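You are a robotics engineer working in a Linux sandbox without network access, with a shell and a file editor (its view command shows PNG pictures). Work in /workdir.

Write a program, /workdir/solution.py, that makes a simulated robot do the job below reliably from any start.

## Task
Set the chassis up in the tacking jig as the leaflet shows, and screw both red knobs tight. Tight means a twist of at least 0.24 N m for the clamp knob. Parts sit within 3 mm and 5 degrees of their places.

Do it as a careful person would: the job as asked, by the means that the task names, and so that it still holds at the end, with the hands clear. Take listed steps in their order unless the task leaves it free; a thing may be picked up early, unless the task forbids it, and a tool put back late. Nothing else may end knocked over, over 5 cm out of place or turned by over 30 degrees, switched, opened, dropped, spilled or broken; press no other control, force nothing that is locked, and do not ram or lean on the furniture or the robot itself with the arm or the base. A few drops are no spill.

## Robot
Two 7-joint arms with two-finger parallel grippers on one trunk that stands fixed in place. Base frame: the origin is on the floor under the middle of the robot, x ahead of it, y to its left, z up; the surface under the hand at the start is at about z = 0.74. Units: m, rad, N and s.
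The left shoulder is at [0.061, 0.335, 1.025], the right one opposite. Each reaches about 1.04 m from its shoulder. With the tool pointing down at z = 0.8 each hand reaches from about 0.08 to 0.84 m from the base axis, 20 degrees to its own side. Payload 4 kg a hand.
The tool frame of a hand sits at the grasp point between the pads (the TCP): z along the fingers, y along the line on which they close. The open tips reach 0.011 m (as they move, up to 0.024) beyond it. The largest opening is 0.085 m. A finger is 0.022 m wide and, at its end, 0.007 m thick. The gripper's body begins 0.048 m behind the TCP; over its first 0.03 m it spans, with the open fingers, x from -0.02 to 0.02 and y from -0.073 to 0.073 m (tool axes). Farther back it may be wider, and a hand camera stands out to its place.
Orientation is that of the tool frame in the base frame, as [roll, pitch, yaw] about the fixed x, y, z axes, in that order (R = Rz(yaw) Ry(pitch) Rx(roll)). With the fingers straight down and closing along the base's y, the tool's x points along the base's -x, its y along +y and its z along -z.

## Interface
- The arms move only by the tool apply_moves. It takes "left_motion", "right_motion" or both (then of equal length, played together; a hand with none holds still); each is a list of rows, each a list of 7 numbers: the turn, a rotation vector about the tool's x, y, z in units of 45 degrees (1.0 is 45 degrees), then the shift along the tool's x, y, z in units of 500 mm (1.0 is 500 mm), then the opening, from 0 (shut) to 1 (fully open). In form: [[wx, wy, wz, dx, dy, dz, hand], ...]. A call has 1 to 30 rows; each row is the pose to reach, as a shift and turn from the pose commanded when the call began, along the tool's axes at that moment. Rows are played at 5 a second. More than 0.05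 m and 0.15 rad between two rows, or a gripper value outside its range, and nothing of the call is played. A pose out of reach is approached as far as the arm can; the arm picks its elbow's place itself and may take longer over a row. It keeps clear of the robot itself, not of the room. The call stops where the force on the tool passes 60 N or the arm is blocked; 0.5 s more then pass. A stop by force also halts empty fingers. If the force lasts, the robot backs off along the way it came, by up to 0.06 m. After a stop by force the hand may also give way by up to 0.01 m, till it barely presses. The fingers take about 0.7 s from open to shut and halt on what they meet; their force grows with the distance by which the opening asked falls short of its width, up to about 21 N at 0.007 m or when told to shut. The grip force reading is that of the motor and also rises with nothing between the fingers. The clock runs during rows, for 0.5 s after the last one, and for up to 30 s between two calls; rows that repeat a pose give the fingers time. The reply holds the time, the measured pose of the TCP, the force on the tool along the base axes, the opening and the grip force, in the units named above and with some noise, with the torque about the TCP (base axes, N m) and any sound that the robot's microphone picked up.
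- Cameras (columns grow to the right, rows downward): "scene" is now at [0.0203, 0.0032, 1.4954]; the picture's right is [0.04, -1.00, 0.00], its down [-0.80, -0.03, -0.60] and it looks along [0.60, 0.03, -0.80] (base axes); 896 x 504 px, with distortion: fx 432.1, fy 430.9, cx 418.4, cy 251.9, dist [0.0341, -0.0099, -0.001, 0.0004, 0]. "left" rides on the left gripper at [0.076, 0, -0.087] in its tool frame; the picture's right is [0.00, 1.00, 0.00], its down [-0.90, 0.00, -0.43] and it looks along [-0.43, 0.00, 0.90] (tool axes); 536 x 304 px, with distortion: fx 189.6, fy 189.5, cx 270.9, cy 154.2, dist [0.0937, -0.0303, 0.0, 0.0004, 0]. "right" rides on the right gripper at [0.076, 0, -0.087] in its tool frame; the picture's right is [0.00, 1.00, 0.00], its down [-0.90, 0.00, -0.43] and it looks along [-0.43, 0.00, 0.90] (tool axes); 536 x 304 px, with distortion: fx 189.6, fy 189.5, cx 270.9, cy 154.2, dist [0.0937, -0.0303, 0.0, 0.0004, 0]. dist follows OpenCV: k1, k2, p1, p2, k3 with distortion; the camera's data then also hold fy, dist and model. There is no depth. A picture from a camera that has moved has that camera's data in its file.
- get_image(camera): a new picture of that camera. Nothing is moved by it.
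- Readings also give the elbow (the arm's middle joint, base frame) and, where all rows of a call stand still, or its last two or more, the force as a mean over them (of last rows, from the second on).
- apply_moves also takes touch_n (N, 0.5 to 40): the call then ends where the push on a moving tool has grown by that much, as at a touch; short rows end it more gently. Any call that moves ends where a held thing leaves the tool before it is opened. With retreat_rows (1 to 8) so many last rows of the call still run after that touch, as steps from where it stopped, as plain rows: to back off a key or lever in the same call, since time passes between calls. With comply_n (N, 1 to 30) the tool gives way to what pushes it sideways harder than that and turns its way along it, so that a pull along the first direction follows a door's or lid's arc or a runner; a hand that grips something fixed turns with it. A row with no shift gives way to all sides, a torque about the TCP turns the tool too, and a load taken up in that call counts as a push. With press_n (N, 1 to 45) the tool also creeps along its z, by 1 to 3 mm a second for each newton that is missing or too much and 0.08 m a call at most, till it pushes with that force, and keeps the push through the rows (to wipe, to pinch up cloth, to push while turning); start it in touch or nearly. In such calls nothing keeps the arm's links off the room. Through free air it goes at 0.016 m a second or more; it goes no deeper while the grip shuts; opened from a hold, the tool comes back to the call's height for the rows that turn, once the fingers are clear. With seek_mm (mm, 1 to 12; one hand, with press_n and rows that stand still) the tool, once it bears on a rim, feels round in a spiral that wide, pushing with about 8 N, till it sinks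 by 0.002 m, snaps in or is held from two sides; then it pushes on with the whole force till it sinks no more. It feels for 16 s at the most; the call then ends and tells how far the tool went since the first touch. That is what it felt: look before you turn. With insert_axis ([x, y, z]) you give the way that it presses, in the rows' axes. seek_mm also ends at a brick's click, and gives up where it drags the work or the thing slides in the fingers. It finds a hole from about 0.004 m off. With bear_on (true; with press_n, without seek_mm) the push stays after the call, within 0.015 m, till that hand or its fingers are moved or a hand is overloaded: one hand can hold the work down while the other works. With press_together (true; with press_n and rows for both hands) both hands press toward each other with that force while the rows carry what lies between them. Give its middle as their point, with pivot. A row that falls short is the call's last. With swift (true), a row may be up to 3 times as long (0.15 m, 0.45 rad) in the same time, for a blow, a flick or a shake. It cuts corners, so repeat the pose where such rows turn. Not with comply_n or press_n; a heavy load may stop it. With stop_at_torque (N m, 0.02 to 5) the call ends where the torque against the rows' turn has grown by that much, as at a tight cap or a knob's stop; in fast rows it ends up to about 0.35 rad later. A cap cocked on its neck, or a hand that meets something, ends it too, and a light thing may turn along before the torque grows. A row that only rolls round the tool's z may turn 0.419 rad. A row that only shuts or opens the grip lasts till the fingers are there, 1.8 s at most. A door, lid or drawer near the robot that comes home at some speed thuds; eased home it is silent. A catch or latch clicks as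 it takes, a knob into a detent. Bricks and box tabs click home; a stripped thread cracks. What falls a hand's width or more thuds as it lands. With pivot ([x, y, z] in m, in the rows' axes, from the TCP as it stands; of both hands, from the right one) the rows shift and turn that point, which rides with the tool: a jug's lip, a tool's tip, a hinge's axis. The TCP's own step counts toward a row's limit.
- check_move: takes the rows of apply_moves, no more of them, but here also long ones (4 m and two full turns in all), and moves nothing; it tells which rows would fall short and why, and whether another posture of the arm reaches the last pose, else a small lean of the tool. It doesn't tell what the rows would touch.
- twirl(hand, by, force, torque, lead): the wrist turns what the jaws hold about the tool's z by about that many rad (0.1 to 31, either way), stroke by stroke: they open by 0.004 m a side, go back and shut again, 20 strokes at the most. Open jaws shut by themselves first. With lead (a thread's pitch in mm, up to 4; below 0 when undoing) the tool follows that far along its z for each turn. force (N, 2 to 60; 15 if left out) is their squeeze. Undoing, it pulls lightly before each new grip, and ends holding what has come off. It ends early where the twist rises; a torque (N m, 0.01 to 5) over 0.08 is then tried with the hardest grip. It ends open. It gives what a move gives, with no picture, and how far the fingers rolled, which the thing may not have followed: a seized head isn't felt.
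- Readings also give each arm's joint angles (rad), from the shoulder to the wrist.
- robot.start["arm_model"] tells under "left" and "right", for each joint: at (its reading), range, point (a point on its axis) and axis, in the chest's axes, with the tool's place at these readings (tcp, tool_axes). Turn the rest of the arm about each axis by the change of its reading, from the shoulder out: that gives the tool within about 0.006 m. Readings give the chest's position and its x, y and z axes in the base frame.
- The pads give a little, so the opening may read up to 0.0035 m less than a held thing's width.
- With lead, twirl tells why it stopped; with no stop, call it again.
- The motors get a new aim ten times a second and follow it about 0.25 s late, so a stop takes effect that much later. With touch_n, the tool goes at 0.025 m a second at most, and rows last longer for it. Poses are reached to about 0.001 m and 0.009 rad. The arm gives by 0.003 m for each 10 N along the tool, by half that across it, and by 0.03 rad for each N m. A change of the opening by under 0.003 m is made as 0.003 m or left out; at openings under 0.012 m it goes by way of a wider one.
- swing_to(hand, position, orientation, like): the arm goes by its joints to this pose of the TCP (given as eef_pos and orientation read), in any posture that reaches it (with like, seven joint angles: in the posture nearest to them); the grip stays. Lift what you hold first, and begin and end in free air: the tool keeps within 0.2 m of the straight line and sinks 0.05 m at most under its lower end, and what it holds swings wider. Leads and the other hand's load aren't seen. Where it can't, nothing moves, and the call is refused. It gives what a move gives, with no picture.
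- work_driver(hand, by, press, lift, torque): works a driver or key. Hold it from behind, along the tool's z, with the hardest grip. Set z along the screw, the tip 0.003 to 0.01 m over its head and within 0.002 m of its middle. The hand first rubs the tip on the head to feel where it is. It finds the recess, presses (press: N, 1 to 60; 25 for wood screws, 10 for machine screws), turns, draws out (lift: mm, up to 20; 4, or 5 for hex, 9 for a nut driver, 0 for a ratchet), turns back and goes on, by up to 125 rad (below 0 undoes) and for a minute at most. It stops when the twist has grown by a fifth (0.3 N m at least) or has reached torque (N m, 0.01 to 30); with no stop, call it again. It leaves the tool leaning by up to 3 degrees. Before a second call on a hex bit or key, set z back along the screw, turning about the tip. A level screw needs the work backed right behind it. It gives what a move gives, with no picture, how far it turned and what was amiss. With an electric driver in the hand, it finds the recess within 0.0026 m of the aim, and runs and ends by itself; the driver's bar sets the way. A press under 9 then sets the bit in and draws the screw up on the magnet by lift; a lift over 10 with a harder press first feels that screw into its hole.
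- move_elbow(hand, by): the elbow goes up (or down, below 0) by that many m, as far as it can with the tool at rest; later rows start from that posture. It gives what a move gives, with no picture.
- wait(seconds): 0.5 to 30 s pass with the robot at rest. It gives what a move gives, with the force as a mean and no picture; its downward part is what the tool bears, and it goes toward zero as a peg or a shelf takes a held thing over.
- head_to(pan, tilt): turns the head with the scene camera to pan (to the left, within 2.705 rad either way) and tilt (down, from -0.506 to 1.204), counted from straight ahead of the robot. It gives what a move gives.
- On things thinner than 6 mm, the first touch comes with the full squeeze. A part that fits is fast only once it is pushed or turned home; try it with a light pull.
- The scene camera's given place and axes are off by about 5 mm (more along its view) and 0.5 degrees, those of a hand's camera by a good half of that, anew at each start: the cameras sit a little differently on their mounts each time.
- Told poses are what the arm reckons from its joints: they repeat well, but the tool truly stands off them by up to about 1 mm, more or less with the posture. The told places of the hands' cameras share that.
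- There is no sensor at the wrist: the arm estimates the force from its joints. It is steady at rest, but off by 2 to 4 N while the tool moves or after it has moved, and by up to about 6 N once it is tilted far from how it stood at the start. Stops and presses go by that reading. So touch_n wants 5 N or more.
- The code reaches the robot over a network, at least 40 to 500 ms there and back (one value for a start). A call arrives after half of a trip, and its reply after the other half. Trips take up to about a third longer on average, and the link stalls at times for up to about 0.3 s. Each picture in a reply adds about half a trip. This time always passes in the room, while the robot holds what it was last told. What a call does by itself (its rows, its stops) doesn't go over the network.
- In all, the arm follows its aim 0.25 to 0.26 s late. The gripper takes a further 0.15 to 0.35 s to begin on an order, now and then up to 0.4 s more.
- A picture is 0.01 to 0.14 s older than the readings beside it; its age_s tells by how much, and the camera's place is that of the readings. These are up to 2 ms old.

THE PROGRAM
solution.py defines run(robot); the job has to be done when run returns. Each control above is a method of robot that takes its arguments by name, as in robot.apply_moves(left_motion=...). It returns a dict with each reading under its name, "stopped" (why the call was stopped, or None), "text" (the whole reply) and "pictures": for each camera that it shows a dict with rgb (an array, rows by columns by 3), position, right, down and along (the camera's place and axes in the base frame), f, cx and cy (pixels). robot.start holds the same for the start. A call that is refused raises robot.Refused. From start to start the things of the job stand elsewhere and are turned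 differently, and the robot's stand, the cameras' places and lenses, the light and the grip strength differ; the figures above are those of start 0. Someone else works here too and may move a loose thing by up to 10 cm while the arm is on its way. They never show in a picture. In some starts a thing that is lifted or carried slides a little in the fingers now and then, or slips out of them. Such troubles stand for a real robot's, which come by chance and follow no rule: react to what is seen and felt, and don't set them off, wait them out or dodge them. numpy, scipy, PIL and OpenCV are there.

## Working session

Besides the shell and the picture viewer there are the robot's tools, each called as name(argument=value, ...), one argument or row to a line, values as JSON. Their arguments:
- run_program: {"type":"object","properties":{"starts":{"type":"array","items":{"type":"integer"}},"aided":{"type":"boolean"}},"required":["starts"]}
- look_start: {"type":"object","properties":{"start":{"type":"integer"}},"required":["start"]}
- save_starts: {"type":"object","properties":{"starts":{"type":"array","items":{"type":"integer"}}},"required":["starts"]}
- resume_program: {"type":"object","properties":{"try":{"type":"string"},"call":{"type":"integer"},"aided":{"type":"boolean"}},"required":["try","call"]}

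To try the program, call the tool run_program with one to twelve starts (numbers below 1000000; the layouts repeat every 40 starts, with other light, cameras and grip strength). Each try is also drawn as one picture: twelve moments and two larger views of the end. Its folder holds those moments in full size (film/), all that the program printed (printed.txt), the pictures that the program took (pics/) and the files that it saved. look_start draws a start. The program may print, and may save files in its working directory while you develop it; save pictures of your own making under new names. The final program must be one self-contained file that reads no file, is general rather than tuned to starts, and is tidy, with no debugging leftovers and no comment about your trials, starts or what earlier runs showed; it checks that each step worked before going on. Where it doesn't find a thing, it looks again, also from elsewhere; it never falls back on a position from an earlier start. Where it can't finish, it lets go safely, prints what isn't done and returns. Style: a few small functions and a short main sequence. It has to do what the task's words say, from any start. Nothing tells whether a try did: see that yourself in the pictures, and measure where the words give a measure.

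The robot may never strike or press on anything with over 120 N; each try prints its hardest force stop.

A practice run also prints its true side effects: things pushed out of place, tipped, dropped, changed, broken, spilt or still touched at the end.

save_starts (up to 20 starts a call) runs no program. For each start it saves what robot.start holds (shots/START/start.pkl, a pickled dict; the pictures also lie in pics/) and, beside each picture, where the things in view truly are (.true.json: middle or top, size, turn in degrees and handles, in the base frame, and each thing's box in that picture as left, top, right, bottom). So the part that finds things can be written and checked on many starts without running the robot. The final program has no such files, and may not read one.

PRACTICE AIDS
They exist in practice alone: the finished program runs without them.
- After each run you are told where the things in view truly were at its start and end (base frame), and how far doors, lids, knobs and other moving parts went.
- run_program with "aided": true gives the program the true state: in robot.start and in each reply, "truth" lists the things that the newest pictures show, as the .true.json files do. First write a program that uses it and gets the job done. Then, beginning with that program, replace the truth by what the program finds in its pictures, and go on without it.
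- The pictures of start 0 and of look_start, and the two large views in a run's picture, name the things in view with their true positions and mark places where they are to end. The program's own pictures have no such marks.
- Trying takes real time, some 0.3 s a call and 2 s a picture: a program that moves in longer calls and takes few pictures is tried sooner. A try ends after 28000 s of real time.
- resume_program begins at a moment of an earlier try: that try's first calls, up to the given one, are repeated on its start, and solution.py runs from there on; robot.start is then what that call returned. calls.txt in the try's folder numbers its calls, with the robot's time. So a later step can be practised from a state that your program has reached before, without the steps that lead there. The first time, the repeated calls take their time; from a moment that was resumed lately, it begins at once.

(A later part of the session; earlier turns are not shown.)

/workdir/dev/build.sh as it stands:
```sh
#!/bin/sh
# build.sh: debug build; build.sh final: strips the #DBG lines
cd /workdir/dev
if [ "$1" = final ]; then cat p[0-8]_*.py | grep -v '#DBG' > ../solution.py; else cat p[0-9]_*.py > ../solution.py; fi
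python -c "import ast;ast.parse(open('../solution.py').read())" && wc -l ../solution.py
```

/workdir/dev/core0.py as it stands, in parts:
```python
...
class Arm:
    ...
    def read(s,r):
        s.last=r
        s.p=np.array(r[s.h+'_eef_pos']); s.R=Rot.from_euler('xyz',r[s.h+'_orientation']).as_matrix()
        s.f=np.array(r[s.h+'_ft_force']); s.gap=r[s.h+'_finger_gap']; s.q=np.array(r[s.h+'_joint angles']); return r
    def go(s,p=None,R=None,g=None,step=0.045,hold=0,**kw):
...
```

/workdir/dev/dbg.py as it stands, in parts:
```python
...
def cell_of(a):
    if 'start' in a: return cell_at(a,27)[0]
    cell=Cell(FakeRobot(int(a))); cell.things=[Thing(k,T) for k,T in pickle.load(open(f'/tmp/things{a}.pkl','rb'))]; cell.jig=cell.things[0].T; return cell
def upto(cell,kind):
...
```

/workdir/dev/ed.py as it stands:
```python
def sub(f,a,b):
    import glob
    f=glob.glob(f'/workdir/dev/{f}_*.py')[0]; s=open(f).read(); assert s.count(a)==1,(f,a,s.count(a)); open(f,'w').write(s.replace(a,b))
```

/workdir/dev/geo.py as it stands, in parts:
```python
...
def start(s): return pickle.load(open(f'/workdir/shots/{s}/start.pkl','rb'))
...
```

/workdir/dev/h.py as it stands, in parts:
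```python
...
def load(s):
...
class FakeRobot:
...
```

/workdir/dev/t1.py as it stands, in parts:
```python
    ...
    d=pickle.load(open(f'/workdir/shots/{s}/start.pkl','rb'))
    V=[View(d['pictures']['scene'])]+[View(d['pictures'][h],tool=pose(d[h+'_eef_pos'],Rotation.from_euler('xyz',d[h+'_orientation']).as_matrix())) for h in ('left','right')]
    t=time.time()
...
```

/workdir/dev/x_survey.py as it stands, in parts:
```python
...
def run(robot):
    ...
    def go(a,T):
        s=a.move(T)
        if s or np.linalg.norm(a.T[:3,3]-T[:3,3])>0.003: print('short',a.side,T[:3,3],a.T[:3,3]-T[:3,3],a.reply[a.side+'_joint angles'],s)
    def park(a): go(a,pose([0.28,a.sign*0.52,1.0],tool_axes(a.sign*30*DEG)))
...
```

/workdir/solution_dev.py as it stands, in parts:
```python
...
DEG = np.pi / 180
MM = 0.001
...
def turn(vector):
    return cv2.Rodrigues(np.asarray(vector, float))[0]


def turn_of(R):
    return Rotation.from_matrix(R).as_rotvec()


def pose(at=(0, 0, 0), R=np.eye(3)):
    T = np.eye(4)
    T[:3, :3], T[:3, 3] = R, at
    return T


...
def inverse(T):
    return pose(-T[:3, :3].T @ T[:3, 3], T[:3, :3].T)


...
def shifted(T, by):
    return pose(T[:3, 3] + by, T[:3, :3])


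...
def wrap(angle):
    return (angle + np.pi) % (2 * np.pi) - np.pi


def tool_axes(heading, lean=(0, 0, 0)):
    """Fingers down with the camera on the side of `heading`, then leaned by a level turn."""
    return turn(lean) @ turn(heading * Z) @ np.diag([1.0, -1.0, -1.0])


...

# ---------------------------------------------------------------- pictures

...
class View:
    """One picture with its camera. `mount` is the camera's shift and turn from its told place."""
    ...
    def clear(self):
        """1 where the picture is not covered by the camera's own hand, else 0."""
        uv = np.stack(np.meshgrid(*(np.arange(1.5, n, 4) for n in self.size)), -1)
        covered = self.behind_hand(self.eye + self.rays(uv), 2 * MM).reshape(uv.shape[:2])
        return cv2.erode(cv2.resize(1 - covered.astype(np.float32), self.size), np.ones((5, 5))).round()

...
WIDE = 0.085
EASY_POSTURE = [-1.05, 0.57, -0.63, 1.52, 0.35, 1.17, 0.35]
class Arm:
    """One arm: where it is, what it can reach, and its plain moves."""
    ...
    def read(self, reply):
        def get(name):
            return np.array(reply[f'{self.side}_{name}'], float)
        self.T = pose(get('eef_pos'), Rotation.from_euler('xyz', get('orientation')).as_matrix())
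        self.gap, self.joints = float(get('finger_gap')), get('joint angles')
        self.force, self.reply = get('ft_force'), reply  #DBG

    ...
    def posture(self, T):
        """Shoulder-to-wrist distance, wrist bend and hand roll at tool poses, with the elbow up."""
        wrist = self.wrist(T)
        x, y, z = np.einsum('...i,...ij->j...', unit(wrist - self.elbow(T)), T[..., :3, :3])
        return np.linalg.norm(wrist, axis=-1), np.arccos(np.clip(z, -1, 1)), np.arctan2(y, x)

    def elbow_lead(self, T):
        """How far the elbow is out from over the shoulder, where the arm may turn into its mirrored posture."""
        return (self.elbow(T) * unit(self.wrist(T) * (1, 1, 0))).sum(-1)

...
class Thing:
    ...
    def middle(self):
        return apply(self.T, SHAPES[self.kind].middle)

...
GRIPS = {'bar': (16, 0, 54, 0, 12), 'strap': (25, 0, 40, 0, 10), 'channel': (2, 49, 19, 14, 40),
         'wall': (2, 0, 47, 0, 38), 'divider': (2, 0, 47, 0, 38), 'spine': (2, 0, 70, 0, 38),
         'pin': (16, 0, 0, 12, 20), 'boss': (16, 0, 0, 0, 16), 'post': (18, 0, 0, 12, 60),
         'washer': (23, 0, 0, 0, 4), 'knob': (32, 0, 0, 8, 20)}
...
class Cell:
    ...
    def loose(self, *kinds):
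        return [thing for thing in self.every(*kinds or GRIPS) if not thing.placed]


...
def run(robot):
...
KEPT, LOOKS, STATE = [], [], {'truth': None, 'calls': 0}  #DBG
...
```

```bash
cd /workdir/dev; cat > /tmp/e4.py <<'E'
from ed import sub
sub('p3',"""        reply = self.robot.get_image(camera=self.side)
        self.read(reply)
        return View(reply['pictures'][self.side], self.mount, self.T, self.gap)
""","""        view = View(self.robot.get_image(camera=self.side)['pictures'][self.side], self.mount, gap=self.gap)
        self.T = view.tool = view.told @ self.tool_from_camera
        return view
""")
sub('p3',"""        self.aim, self.opening = self.T.copy(), min(self.gap, WIDE)
""","""        self.aim, self.opening = self.T.copy(), min(self.gap, WIDE)
        self.tool_from_camera = inverse(View(robot.start['pictures'][side]).told) @ self.T
""")
E
PYTHONPATH=. python /tmp/e4.py; ./build.sh; cat > smoke.py <<'E'
# kinematic stand-in: control flow and routes only, vision is stubbed
from lk import *
import h
LOG=[]
h.log=lambda *a:LOG.append(a); h.keep=lambda *a:None; h.end_log=lambda c:None
def start_log(cell): STATE['cell']=cell
h.start_log=start_log
class Kin:
    class Refused(Exception): pass
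    def __init__(s,st):
        s.start=FakeRobot(st).start; s.time=0; s.calls=0; s.arm={k:Arm(s,k) for k in ('left','right')}; s.T={k:a.T.copy() for k,a in s.arm.items()}; s.gap=dict(left=.085,right=.085); s.j7={k:a.joints[6] for k,a in s.arm.items()}; s.worst=1
    def reply(s,stopped=None):
        r=dict(stopped=stopped,text='',time=round(s.time,1)); s.calls+=1
        for k,T in s.T.items(): r.update({k+'_eef_pos':T[:3,3],k+'_orientation':Rotation.from_matrix(T[:3,:3]).as_euler('xyz'),k+'_finger_gap':s.gap[k],k+'_joint angles':EASY_POSTURE[:6]+[s.j7[k]],k+'_ft_force':[0,0,0]})
        return r
    def apply_moves(s,left_motion=None,right_motion=None,**o):
        k='left' if left_motion else 'right'; rows=np.array(left_motion or right_motion); assert len(rows)<=30; T0=last=s.T[k]; a=s.arm[k]
        for r in rows:
            T=T0@pose(r[3:6]*.5,turn(r[:3]*45*DEG))
            if np.linalg.norm((T-last)[:3,3])>0.05 or np.linalg.norm(turn_of(T[:3,:3].T@last[:3,:3]))>0.15: raise s.Refused('row too long')
            last=T; s.j7[k]+=wrap(-a.sign*a.posture(T)[2]-s.j7[k]); s.worst=min(s.worst,a.elbow_lead(T))
            if abs(s.j7[k])>3.05: print('   j7 limit',k,T[:3,3])
        s.T[k]=shifted(last,-Z*0.008*('seek_mm' in o)); s.gap[k]=rows[-1,6]*WIDE if rows[-1,6]>0 else STATE['width']; s.time+=0.2*len(rows)+0.7
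        return s.reply()
    def swing_to(s,hand,position,orientation,like): s.T[hand]=pose(position,tool_axes(0)); s.j7[hand]=0.35; return s.reply()
    def twirl(s,hand,**o): return s.reply('the twist at the wrist rose to the torque asked for')
    def get_image(s,camera):
        p=dict(s.start['pictures'][camera])
        if camera!='scene': C=s.T[camera]@inverse(s.arm[camera].tool_from_camera); p.update(position=C[:3,3],right=C[:3,0],down=C[:3,1],along=C[:3,2])
        return {'pictures':{camera:p}}
take0=h.take
def take(cell,part,plan): STATE['width']=GRIPS[part.kind][0]*MM; take0(cell,part,plan)
h.take=take
h.fit_pose=lambda kind,T,*a,**k:(T,0.9)
h.recognise=lambda kind,spot,*a:(0.9,min(STATE['cell'].loose(kind),key=lambda p:np.linalg.norm(p.middle[:2]-spot)).T)
for a in sys.argv[1:]:
    things=[Thing(k,T) for k,T in (pickle.load(open(f'/tmp/things{a}.pkl','rb')))]
    h.search_bench=lambda *a:(1,things[0].T); h.calibrate=lambda v,T:(T,1)
    def find_missing(cell,views): cell.things=things
    h.find_missing=find_missing; LOG.clear(); r=Kin(int(a)%40); t0=time.time(); print(a,end=' '); h.run(r)
    print('   sim',round(r.time),'calls',r.calls,'lead',round(r.worst,3),'cpu',round(time.time()-t0),'stops',sum(l[0]=='PLAN' and 'stop' in [x for x in l if isinstance(x,str)] for l in LOG),flush=True)
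    for l in LOG:
        if l[0]=='CRASH': print(l[1])
E
(timeout 570 python smoke.py 0 5 7 9 10 15 38 > /tmp/a.txt 2>&1 & timeout 570 python smoke.py 18 22 24 25 26 39 > /tmp/b.txt 2>&1; wait; cat /tmp/a.txt /tmp/b.txt | cut -c1-200 | head -60)
```

```text
1507 ../solution.py
0 The chassis is set up and both knobs are tight.
   sim 919 calls 389 lead 0.03 cpu 28 stops 4
5 The chassis is set up and both knobs are tight.
   sim 924 calls 392 lead 0.027 cpu 35 stops 5
7 The chassis is set up and both knobs are tight.
   sim 849 calls 358 lead 0.034 cpu 23 stops 2
9 The chassis is set up and both knobs are tight.
   sim 881 calls 365 lead 0.03 cpu 20 stops 2
10 The chassis is set up and both knobs are tight.
   sim 926 calls 389 lead 0.076 cpu 21 stops 4
15 The chassis is set up and both knobs are tight.
   sim 849 calls 353 lead 0.018 cpu 21 stops 1
38 The chassis is set up and both knobs are tight.
   sim 870 calls 361 lead 0.005 cpu 22 stops 2
18 The chassis is set up and both knobs are tight.
   sim 804 calls 341 lead 0.033 cpu 22 stops 1
22 The chassis is set up and both knobs are tight.
   sim 860 calls 360 lead 0.115 cpu 26 stops 1
24 The chassis is set up and both knobs are tight.
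   sim 876 calls 371 lead 0.075 cpu 22 stops 2
25 The chassis is set up and both knobs are tight.
   sim 951 calls 401 lead 0.028 cpu 24 stops 5
26 The chassis is set up and both knobs are tight.
   sim 826 calls 352 lead 0.035 cpu 18 stops 1
39 The chassis is set up and both knobs are tight.
   sim 862 calls 360 lead 0.042 cpu 19 stops 2
```

```bash
cd /workdir; ls; ls dev; wc -l solution.py dev/p*.py
```

```text
dev
pics
runs
shots
solution.py
solution_dev.py
start0
v
arm1.py
bak013
build.sh
cal0.pkl
core0.py
dbg.py
ed.py
fitlib.py
geo.py
h.py
jigs.pkl
lg.sh
lk.py
m1.py
m2.py
p0_head.py
p1_shapes.py
p2_vision.py
p3_arm.py
p4_find.py
p5_plan.py
p6_move.py
p7_survey.py
p8_work.py
p9_debug.py
show.py
smoke.py
solution_013.py
t1.py
t10.py
t11.py
t12.py
t2.py
t3.py
t4.py
t4b.py
t4c.py
t5.py
t6.py
t7.py
t8.py
t9.py
x_survey.py
  1507 solution.py
    75 dev/p0_head.py
   160 dev/p1_shapes.py
   219 dev/p2_vision.py
   109 dev/p3_arm.py
   146 dev/p4_find.py
   164 dev/p5_plan.py
   105 dev/p6_move.py
   139 dev/p7_survey.py
   362 dev/p8_work.py
    28 dev/p9_debug.py
  3014 total
```

run_program(
  starts=[0,2,5,7,9,10],
  aided=true,
)

```text
start 0: the program ran to its end; ended at 1536 s after 755 calls; force stops 0; side effects: none; picture: runs/016_start0/film.png
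truly, at the start (base frame, m): chassis channel middle [0.443, 0.077, 0.76], turned -54.0 degrees; spine plate middle [0.707, 0.312, 0.767], turned -115.0 degrees; vented end wall middle [0.655, 0.399, 0.767], turned -25.0 degrees; arched divider middle [0.623, 0.33, 0.767], turned -25.0 degrees; arched divider middle [0.607, 0.295, 0.767], turned -25.0 degrees; vented end wall middle [0.639, 0.365, 0.767], turned -25.0 degrees; copper backing bar middle [0.479, -0.293, 0.746], turned 93.0 degrees; locating pin middle [0.603, -0.289, 0.762], turned 177.0 degrees; weld boss middle [0.587, 0.103, 0.768], turned -177.0 degrees; heel post middle [0.561, -0.276, 0.775], turned 84.0 degrees; clamp strap middle [0.514, -0.208, 0.745], turned -122.0 degrees; thick washer middle [0.664, -0.264, 0.768], turned -96.0 degrees; copper backing bar middle [0.909, -0.309, 0.746], turned -176.0 degrees; locating pin middle [0.527, -0.386, 0.762], turned -28.0 degrees; weld boss middle [0.587, 0.034, 0.768], turned -148.0 degrees; heel post middle [0.787, -0.031, 0.775], turned -7.0 degrees
truly, at the end (base frame, m): chassis channel middle [0.62, 0.051, 0.788], turned -90.0 degrees; spine plate middle [0.707, 0.313, 0.767], turned -115.0 degrees; vented end wall middle [0.652, 0.38, 0.759], turned -25.0 degrees; arched divider middle [0.623, 0.33, 0.767], turned -25.0 degrees; arched divider middle [0.607, 0.296, 0.767], turned -25.0 degrees; vented end wall middle [0.621, 0.123, 0.789], turned 0.0 degrees; copper backing bar middle [0.62, 0.122, 0.762], turned 90.0 degrees; weld boss middle [0.644, 0.002, 0.778], turned 94.0 degrees; heel post middle [0.561, -0.276, 0.775], turned 84.0 degrees; clamp strap middle [0.514, -0.208, 0.745], turned -122.0 degrees; thick washer middle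 [0.664, -0.264, 0.768], turned -96.0 degrees; copper backing bar middle [0.62, -0.022, 0.762], turned 90.0 degrees; heel post middle [0.787, -0.031, 0.775], turned -7.0 degrees; clamp strap middle [0.402, -0.179, 0.745], turned 62.0 degrees; thick washer middle [0.659, -0.315, 0.768], turned -96.0 degrees; clamp knob middle [0.792, -0.445, 0.75], turned 86.0 degrees
Looking again: the fingers did not get hold of the bar
Looking again: the wall did not go into its seat
Looking again: no wall was found
Looking again: no wall was found
Looking again: the wall is no longer where it was
Looking again: no wall was found
Not in place: wall, divider, divider, spine, post, post, strap, strap, washer, washer, knob, knob
placed 8 jig [621.02  50.85]

start 2: the program ran to its end; ended at 1192 s after 500 calls; force stops 0; side effects: none; picture: runs/016_start2/film.png
truly, at the start (base frame, m): chassis channel middle [0.442, 0.14, 0.76], turned 168.0 degrees; spine plate middle [0.748, 0.335, 0.767], turned -74.0 degrees; vented end wall middle [0.651, 0.366, 0.767], turned 16.0 degrees; arched divider middle [0.673, 0.293, 0.767], turned 16.0 degrees; arched divider middle [0.683, 0.257, 0.767], turned 16.0 degrees; vented end wall middle [0.662, 0.33, 0.767], turned 16.0 degrees; copper backing bar middle [0.791, 0.003, 0.746], turned -29.0 degrees; locating pin middle [0.538, -0.15, 0.762], turned 46.0 degrees; weld boss middle [0.561, -0.303, 0.748], turned 153.0 degrees; heel post middle [0.812, -0.083, 0.775], turned 98.0 degrees; clamp strap middle [0.627, -0.273, 0.745], turned -66.0 degrees; thick washer middle [0.749, -0.326, 0.768], turned -90.0 degrees; copper backing bar middle [0.483, -0.007, 0.746], turned 32.0 degrees; locating pin middle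 [0.811, -0.443, 0.762], turned 155.0 degrees; weld boss middle [0.681, -0.245, 0.748], turned -156.0 degrees; heel post middle [0.823, -0.158, 0.775], turned -88.0 degrees
truly, at the end (base frame, m): chassis channel middle [0.442, 0.14, 0.76], turned 168.0 degrees; spine plate middle [0.748, 0.335, 0.767], turned -74.0 degrees; vented end wall middle [0.651, 0.366, 0.767], turned 16.0 degrees; arched divider middle [0.673, 0.293, 0.767], turned 16.0 degrees; arched divider middle [0.683, 0.257, 0.767], turned 16.0 degrees; vented end wall middle [0.662, 0.33, 0.767], turned 16.0 degrees; copper backing bar middle [0.67, -0.07, 0.764], turned -142.0 degrees; locating pin middle [0.567, -0.127, 0.748], turned 124.0 degrees; weld boss middle [0.561, -0.303, 0.748], turned 153.0 degrees; heel post middle [0.827, -0.084, 0.749], turned 116.0 degrees; clamp strap middle [0.627, -0.273, 0.745], turned -66.0 degrees; thick washer middle [0.749, -0.326, 0.768], turned -90.0 degrees; copper backing bar middle [0.67, 0.072, 0.762], turned 90.0 degrees; locating pin middle [0.811, -0.443, 0.762], turned 155.0 degrees; weld boss middle [0.681, -0.245, 0.748], turned -156.0 degrees; heel post middle [0.823, -0.158, 0.775], turned -88.0 degrees
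Looking again: the bar slipped out of the fingers
Looking again: the fingers did not get hold of the bar
Looking again: the pin slipped out of the fingers
Looking again: no free way for the arm
Looking again: no free way for the arm
Looking again: no free way for the arm
Looking again: no free way for the arm
Not in place: pin, pin, channel, boss, boss, wall, wall, divider, divider, spine, post, post, strap, strap, washer, washer, knob, knob
placed 2 jig [670.19  -0.46]

start 5: the program ran to its end; ended at 2970 s after 1215 calls; force stops 0; side effects: none; picture: runs/016_start5/film.png
truly, at the start (base frame, m): chassis channel middle [0.416, 0.31, 0.76], turned 85.0 degrees; spine plate middle [0.73, 0.354, 0.767], turned -103.0 degrees; vented end wall middle [0.661, 0.429, 0.767], turned -13.0 degrees; arched divider middle [0.644, 0.355, 0.767], turned -13.0 degrees; arched divider middle [0.635, 0.318, 0.767], turned -13.0 degrees; vented end wall middle [0.653, 0.392, 0.767], turned -13.0 degrees; copper backing bar middle [0.856, -0.301, 0.746], turned -169.0 degrees; locating pin middle [0.634, -0.158, 0.748], turned 30.0 degrees; weld boss middle [0.827, -0.312, 0.748], turned -77.0 degrees; heel post middle [0.767, 0.089, 0.775], turned -161.0 degrees; clamp strap middle [0.586, -0.31, 0.745], turned -64.0 degrees; thick washer middle [0.701, -0.265, 0.768], turned -87.0 degrees; copper backing bar middle [0.535, -0.17, 0.746], turned 132.0 degrees; locating pin middle [0.917, -0.183, 0.762], turned -78.0 degrees; weld boss middle [0.724, -0.383, 0.748], turned 41.0 degrees; heel post middle [0.618, -0.166, 0.775], turned -62.0 degrees
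truly, at the end (base frame, m): chassis channel middle [0.619, 0.05, 0.788], turned 90.0 degrees; spine plate middle [0.729, 0.371, 0.772], turned -101.0 degrees; vented end wall middle [0.618, -0.022, 0.797], turned 0.0 degrees; arched divider middle [0.619, 0.026, 0.789], turned 0.0 degrees; arched divider middle [0.619, 0.074, 0.789], turned 0.0 degrees; vented end wall middle [0.619, 0.122, 0.789], turned 0.0 degrees; weld boss middle [0.643, 0.002, 0.778], turned 44.0 degrees; heel post middle [0.767, 0.089, 0.775], turned -161.0 degrees; clamp strap middle [0.586, -0.31, 0.745], turned -64.0 degrees; thick washer middle [0.701, -0.265, 0.768], turned -87.0 degrees; heel post middle [0.483, 0.039, 0.775], turned -32.0 degrees; clamp strap middle [0.448, -0.037, 0.745], turned 132.0 degrees; thick washer middle [0.703, -0.317, 0.768], turned -87.0 degrees; clamp knob middle [0.634, -0.449, 0.75], turned -75.0 degrees; clamp knob middle [0.44, -0.162, 0.75], turned -58.0 degrees; sheet holder middle [0.665, 0.372, 0.749], turned -101.0 degrees
Looking again: the fingers did not get hold of the bar
Looking again: the fingers did not get hold of the boss
Looking again: the fingers did not get hold of the boss
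Looking again: the spine did not go into its seat
Looking again: the spine did not go into its seat
Looking again: the spine did not go into its seat
Looking again: the spine did not go into its seat
Looking again: the spine did not go into its seat
Not in place: spine, post, post, strap, strap, washer, washer, knob, knob
placed 11 jig [620.09  50.62]

start 7: the program ran to its end; ended at 1212 s after 523 calls; force stops 0; side effects: none; picture: runs/016_start7/film.png
truly, at the start (base frame, m): chassis channel middle [0.393, 0.097, 0.76], turned -154.0 degrees; spine plate middle [0.74, 0.284, 0.767], turned -68.0 degrees; vented end wall middle [0.641, 0.305, 0.767], turned 22.0 degrees; arched divider middle [0.669, 0.234, 0.767], turned 22.0 degrees; arched divider middle [0.684, 0.199, 0.767], turned 22.0 degrees; vented end wall middle [0.655, 0.269, 0.767], turned 22.0 degrees; copper backing bar middle [0.941, -0.352, 0.746], turned -141.0 degrees; locating pin middle [0.866, -0.308, 0.762], turned -53.0 degrees; weld boss middle [0.41, -0.328, 0.748], turned -176.0 degrees; heel post middle [0.78, -0.177, 0.775], turned 147.0 degrees; clamp strap middle [0.434, -0.24, 0.745], turned -157.0 degrees; thick washer middle [0.641, -0.393, 0.768], turned -70.0 degrees; copper backing bar middle [0.767, -0.057, 0.746], turned 166.0 degrees; locating pin middle [0.693, -0.555, 0.762], turned -112.0 degrees; weld boss middle [0.49, -0.259, 0.748], turned 22.0 degrees; heel post middle [0.802, -0.346, 0.775], turned -32.0 degrees
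truly, at the end (base frame, m): chassis channel middle [0.619, -0.05, 0.79], turned -90.0 degrees; spine plate middle [0.74, 0.284, 0.767], turned -68.0 degrees; vented end wall middle [0.641, 0.305, 0.767], turned 22.0 degrees; arched divider middle [0.669, 0.234, 0.767], turned 22.0 degrees; arched divider middle [0.684, 0.199, 0.767], turned 22.0 degrees; vented end wall middle [0.655, 0.269, 0.767], turned 22.0 degrees; copper backing bar middle [0.622, -0.122, 0.764], turned -90.0 degrees; weld boss middle [0.41, -0.328, 0.748], turned -176.0 degrees; heel post middle [0.78, -0.177, 0.775], turned 147.0 degrees; clamp strap middle [0.434, -0.24, 0.745], turned -157.0 degrees; thick washer middle [0.641, -0.393, 0.768], turned -70.0 degrees; copper backing bar middle [0.62, 0.021, 0.762], turned 90.0 degrees; locating pin middle [0.644, -0.098, 0.77], turned -7.0 degrees; weld boss middle [0.522, -0.258, 0.748], turned -4.0 degrees; heel post middle [0.802, -0.346, 0.775], turned -32.0 degrees; clamp strap middle [0.37, -0.459, 0.745], turned 118.0 degrees
Looking again: the bar slipped out of the fingers
Looking again: the fingers did not get hold of the boss
Looking again: the fingers did not get hold of the boss
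Looking again: the fingers did not get hold of the boss
Looking again: the fingers did not get hold of the boss
Looking again: the fingers did not get hold of the boss
Not in place: boss, boss, wall, wall, divider, divider, spine, post, post, strap, strap, washer, washer, knob, knob
placed 5 jig [620.09 -49.  ]

start 9: the program ran to its end; ended at 1934 s after 798 calls; force stops 0; side effects: none; picture: runs/016_start9/film.png
truly, at the start (base frame, m): chassis channel middle [0.373, 0.108, 0.76], turned 47.0 degrees; spine plate middle [0.734, 0.406, 0.767], turned -123.0 degrees; vented end wall middle [0.695, 0.499, 0.767], turned -33.0 degrees; arched divider middle [0.654, 0.436, 0.767], turned -33.0 degrees; arched divider middle [0.633, 0.404, 0.767], turned -33.0 degrees; vented end wall middle [0.674, 0.468, 0.767], turned -33.0 degrees; copper backing bar middle [0.425, -0.028, 0.746], turned -103.0 degrees; locating pin middle [0.492, 0.114, 0.748], turned 90.0 degrees; weld boss middle [0.543, -0.328, 0.748], turned 2.0 degrees; heel post middle [0.782, 0.156, 0.775], turned 1.0 degrees; clamp strap middle [0.424, -0.105, 0.745], turned 32.0 degrees; thick washer middle [0.692, -0.237, 0.768], turned -86.0 degrees; copper backing bar middle [0.6, -0.258, 0.746], turned 16.0 degrees; locating pin middle [0.311, -0.158, 0.762], turned 77.0 degrees; weld boss middle [0.651, 0.147, 0.768], turned 26.0 degrees; heel post middle [0.729, -0.09, 0.775], turned 73.0 degrees
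truly, at the end (base frame, m): chassis channel middle [0.619, 0.1, 0.788], turned 90.0 degrees; spine plate middle [0.619, 0.1, 0.789], turned 90.0 degrees; vented end wall middle [0.619, 0.028, 0.789], turned 0.0 degrees; arched divider middle [0.619, 0.076, 0.789], turned 0.0 degrees; arched divider middle [0.619, 0.124, 0.789], turned 0.0 degrees; vented end wall middle [0.619, 0.172, 0.789], turned 0.0 degrees; copper backing bar middle [0.62, 0.172, 0.762], turned -90.0 degrees; locating pin middle [0.596, 0.148, 0.77], turned -164.0 degrees; weld boss middle [0.643, 0.052, 0.778], turned -123.0 degrees; heel post middle [0.62, 0.234, 0.783], turned -45.0 degrees; clamp strap middle [0.62, 0.204, 0.813], turned 90.0 degrees; copper backing bar middle [0.62, 0.028, 0.762], turned 90.0 degrees; weld boss middle [0.595, 0.148, 0.778], turned 58.0 degrees; heel post middle [0.62, -0.034, 0.783], turned 133.0 degrees; clamp strap middle [0.621, -0.005, 0.813], turned -90.0 degrees; clamp knob middle [0.62, 0.204, 0.832], turned -127.0 degrees
Looking again: no post was found
Looking again: the washer slipped out of the fingers
Looking again: the washer is no longer where it was
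The chassis is set up and both knobs are tight.
placed 20 jig [620.69  99.1 ]

start 10: the program ran to its end; ended at 1595 s after 794 calls; force stops 0; side effects: none; picture: runs/016_start10/film.png
truly, at the start (base frame, m): chassis channel middle [0.513, 0.224, 0.76], turned 92.0 degrees; spine plate middle [0.789, 0.344, 0.767], turned -79.0 degrees; vented end wall middle [0.696, 0.384, 0.767], turned 11.0 degrees; arched divider middle [0.71, 0.31, 0.767], turned 11.0 degrees; arched divider middle [0.717, 0.272, 0.767], turned 11.0 degrees; vented end wall middle [0.703, 0.347, 0.767], turned 11.0 degrees; copper backing bar middle [0.483, -0.062, 0.746], turned -102.0 degrees; locating pin middle [0.532, 0.067, 0.762], turned 97.0 degrees; weld boss middle [0.648, 0.071, 0.765], turned 44.0 degrees; heel post middle [0.92, -0.355, 0.775], turned 3.0 degrees; clamp strap middle [0.516, -0.296, 0.745], turned -147.0 degrees; thick washer middle [0.749, -0.326, 0.768], turned -90.0 degrees; copper backing bar middle [0.537, -0.173, 0.746], turned -132.0 degrees; locating pin middle [0.564, -0.442, 0.762], turned 145.0 degrees; weld boss middle [0.648, -0.041, 0.768], turned 120.0 degrees; heel post middle [0.608, -0.488, 0.775], turned 148.0 degrees
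truly, at the end (base frame, m): chassis channel middle [0.67, -0.001, 0.79], turned 90.0 degrees; spine plate middle [0.79, 0.345, 0.767], turned -81.0 degrees; vented end wall middle [0.67, 0.071, 0.791], turned 0.0 degrees; arched divider middle [0.71, 0.313, 0.767], turned 9.0 degrees; arched divider middle [0.716, 0.275, 0.767], turned 9.0 degrees; vented end wall middle [0.7, 0.367, 0.759], turned 11.0 degrees; copper backing bar middle [0.673, 0.072, 0.764], turned -90.0 degrees; weld boss middle [0.647, 0.048, 0.779], turned 29.0 degrees; heel post middle [0.92, -0.355, 0.775], turned 3.0 degrees; clamp strap middle [0.516, -0.296, 0.745], turned -147.0 degrees; thick washer middle [0.749, -0.326, 0.768], turned -90.0 degrees; copper backing bar middle [0.67, -0.072, 0.762], turned -90.0 degrees; weld boss middle [0.695, -0.048, 0.781], turned 74.0 degrees; heel post middle [0.608, -0.488, 0.775], turned 148.0 degrees; clamp strap middle [0.826, -0.479, 0.745], turned 1.0 degrees; thick washer middle [0.749, -0.378, 0.768], turned -90.0 degrees
Looking again: the wall did not go into its seat
Looking again: the wall is no longer where it was
Looking again: no wall was found
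Looking again: the fingers did not get hold of the wall
Looking again: no wall was found
Looking again: the wall is no longer where it was
Looking again: the fingers did not get hold of the wall
Not in place: wall, divider, divider, spine, post, post, strap, strap, washer, washer, knob, knob
placed 8 jig [670.66   0.25]
```

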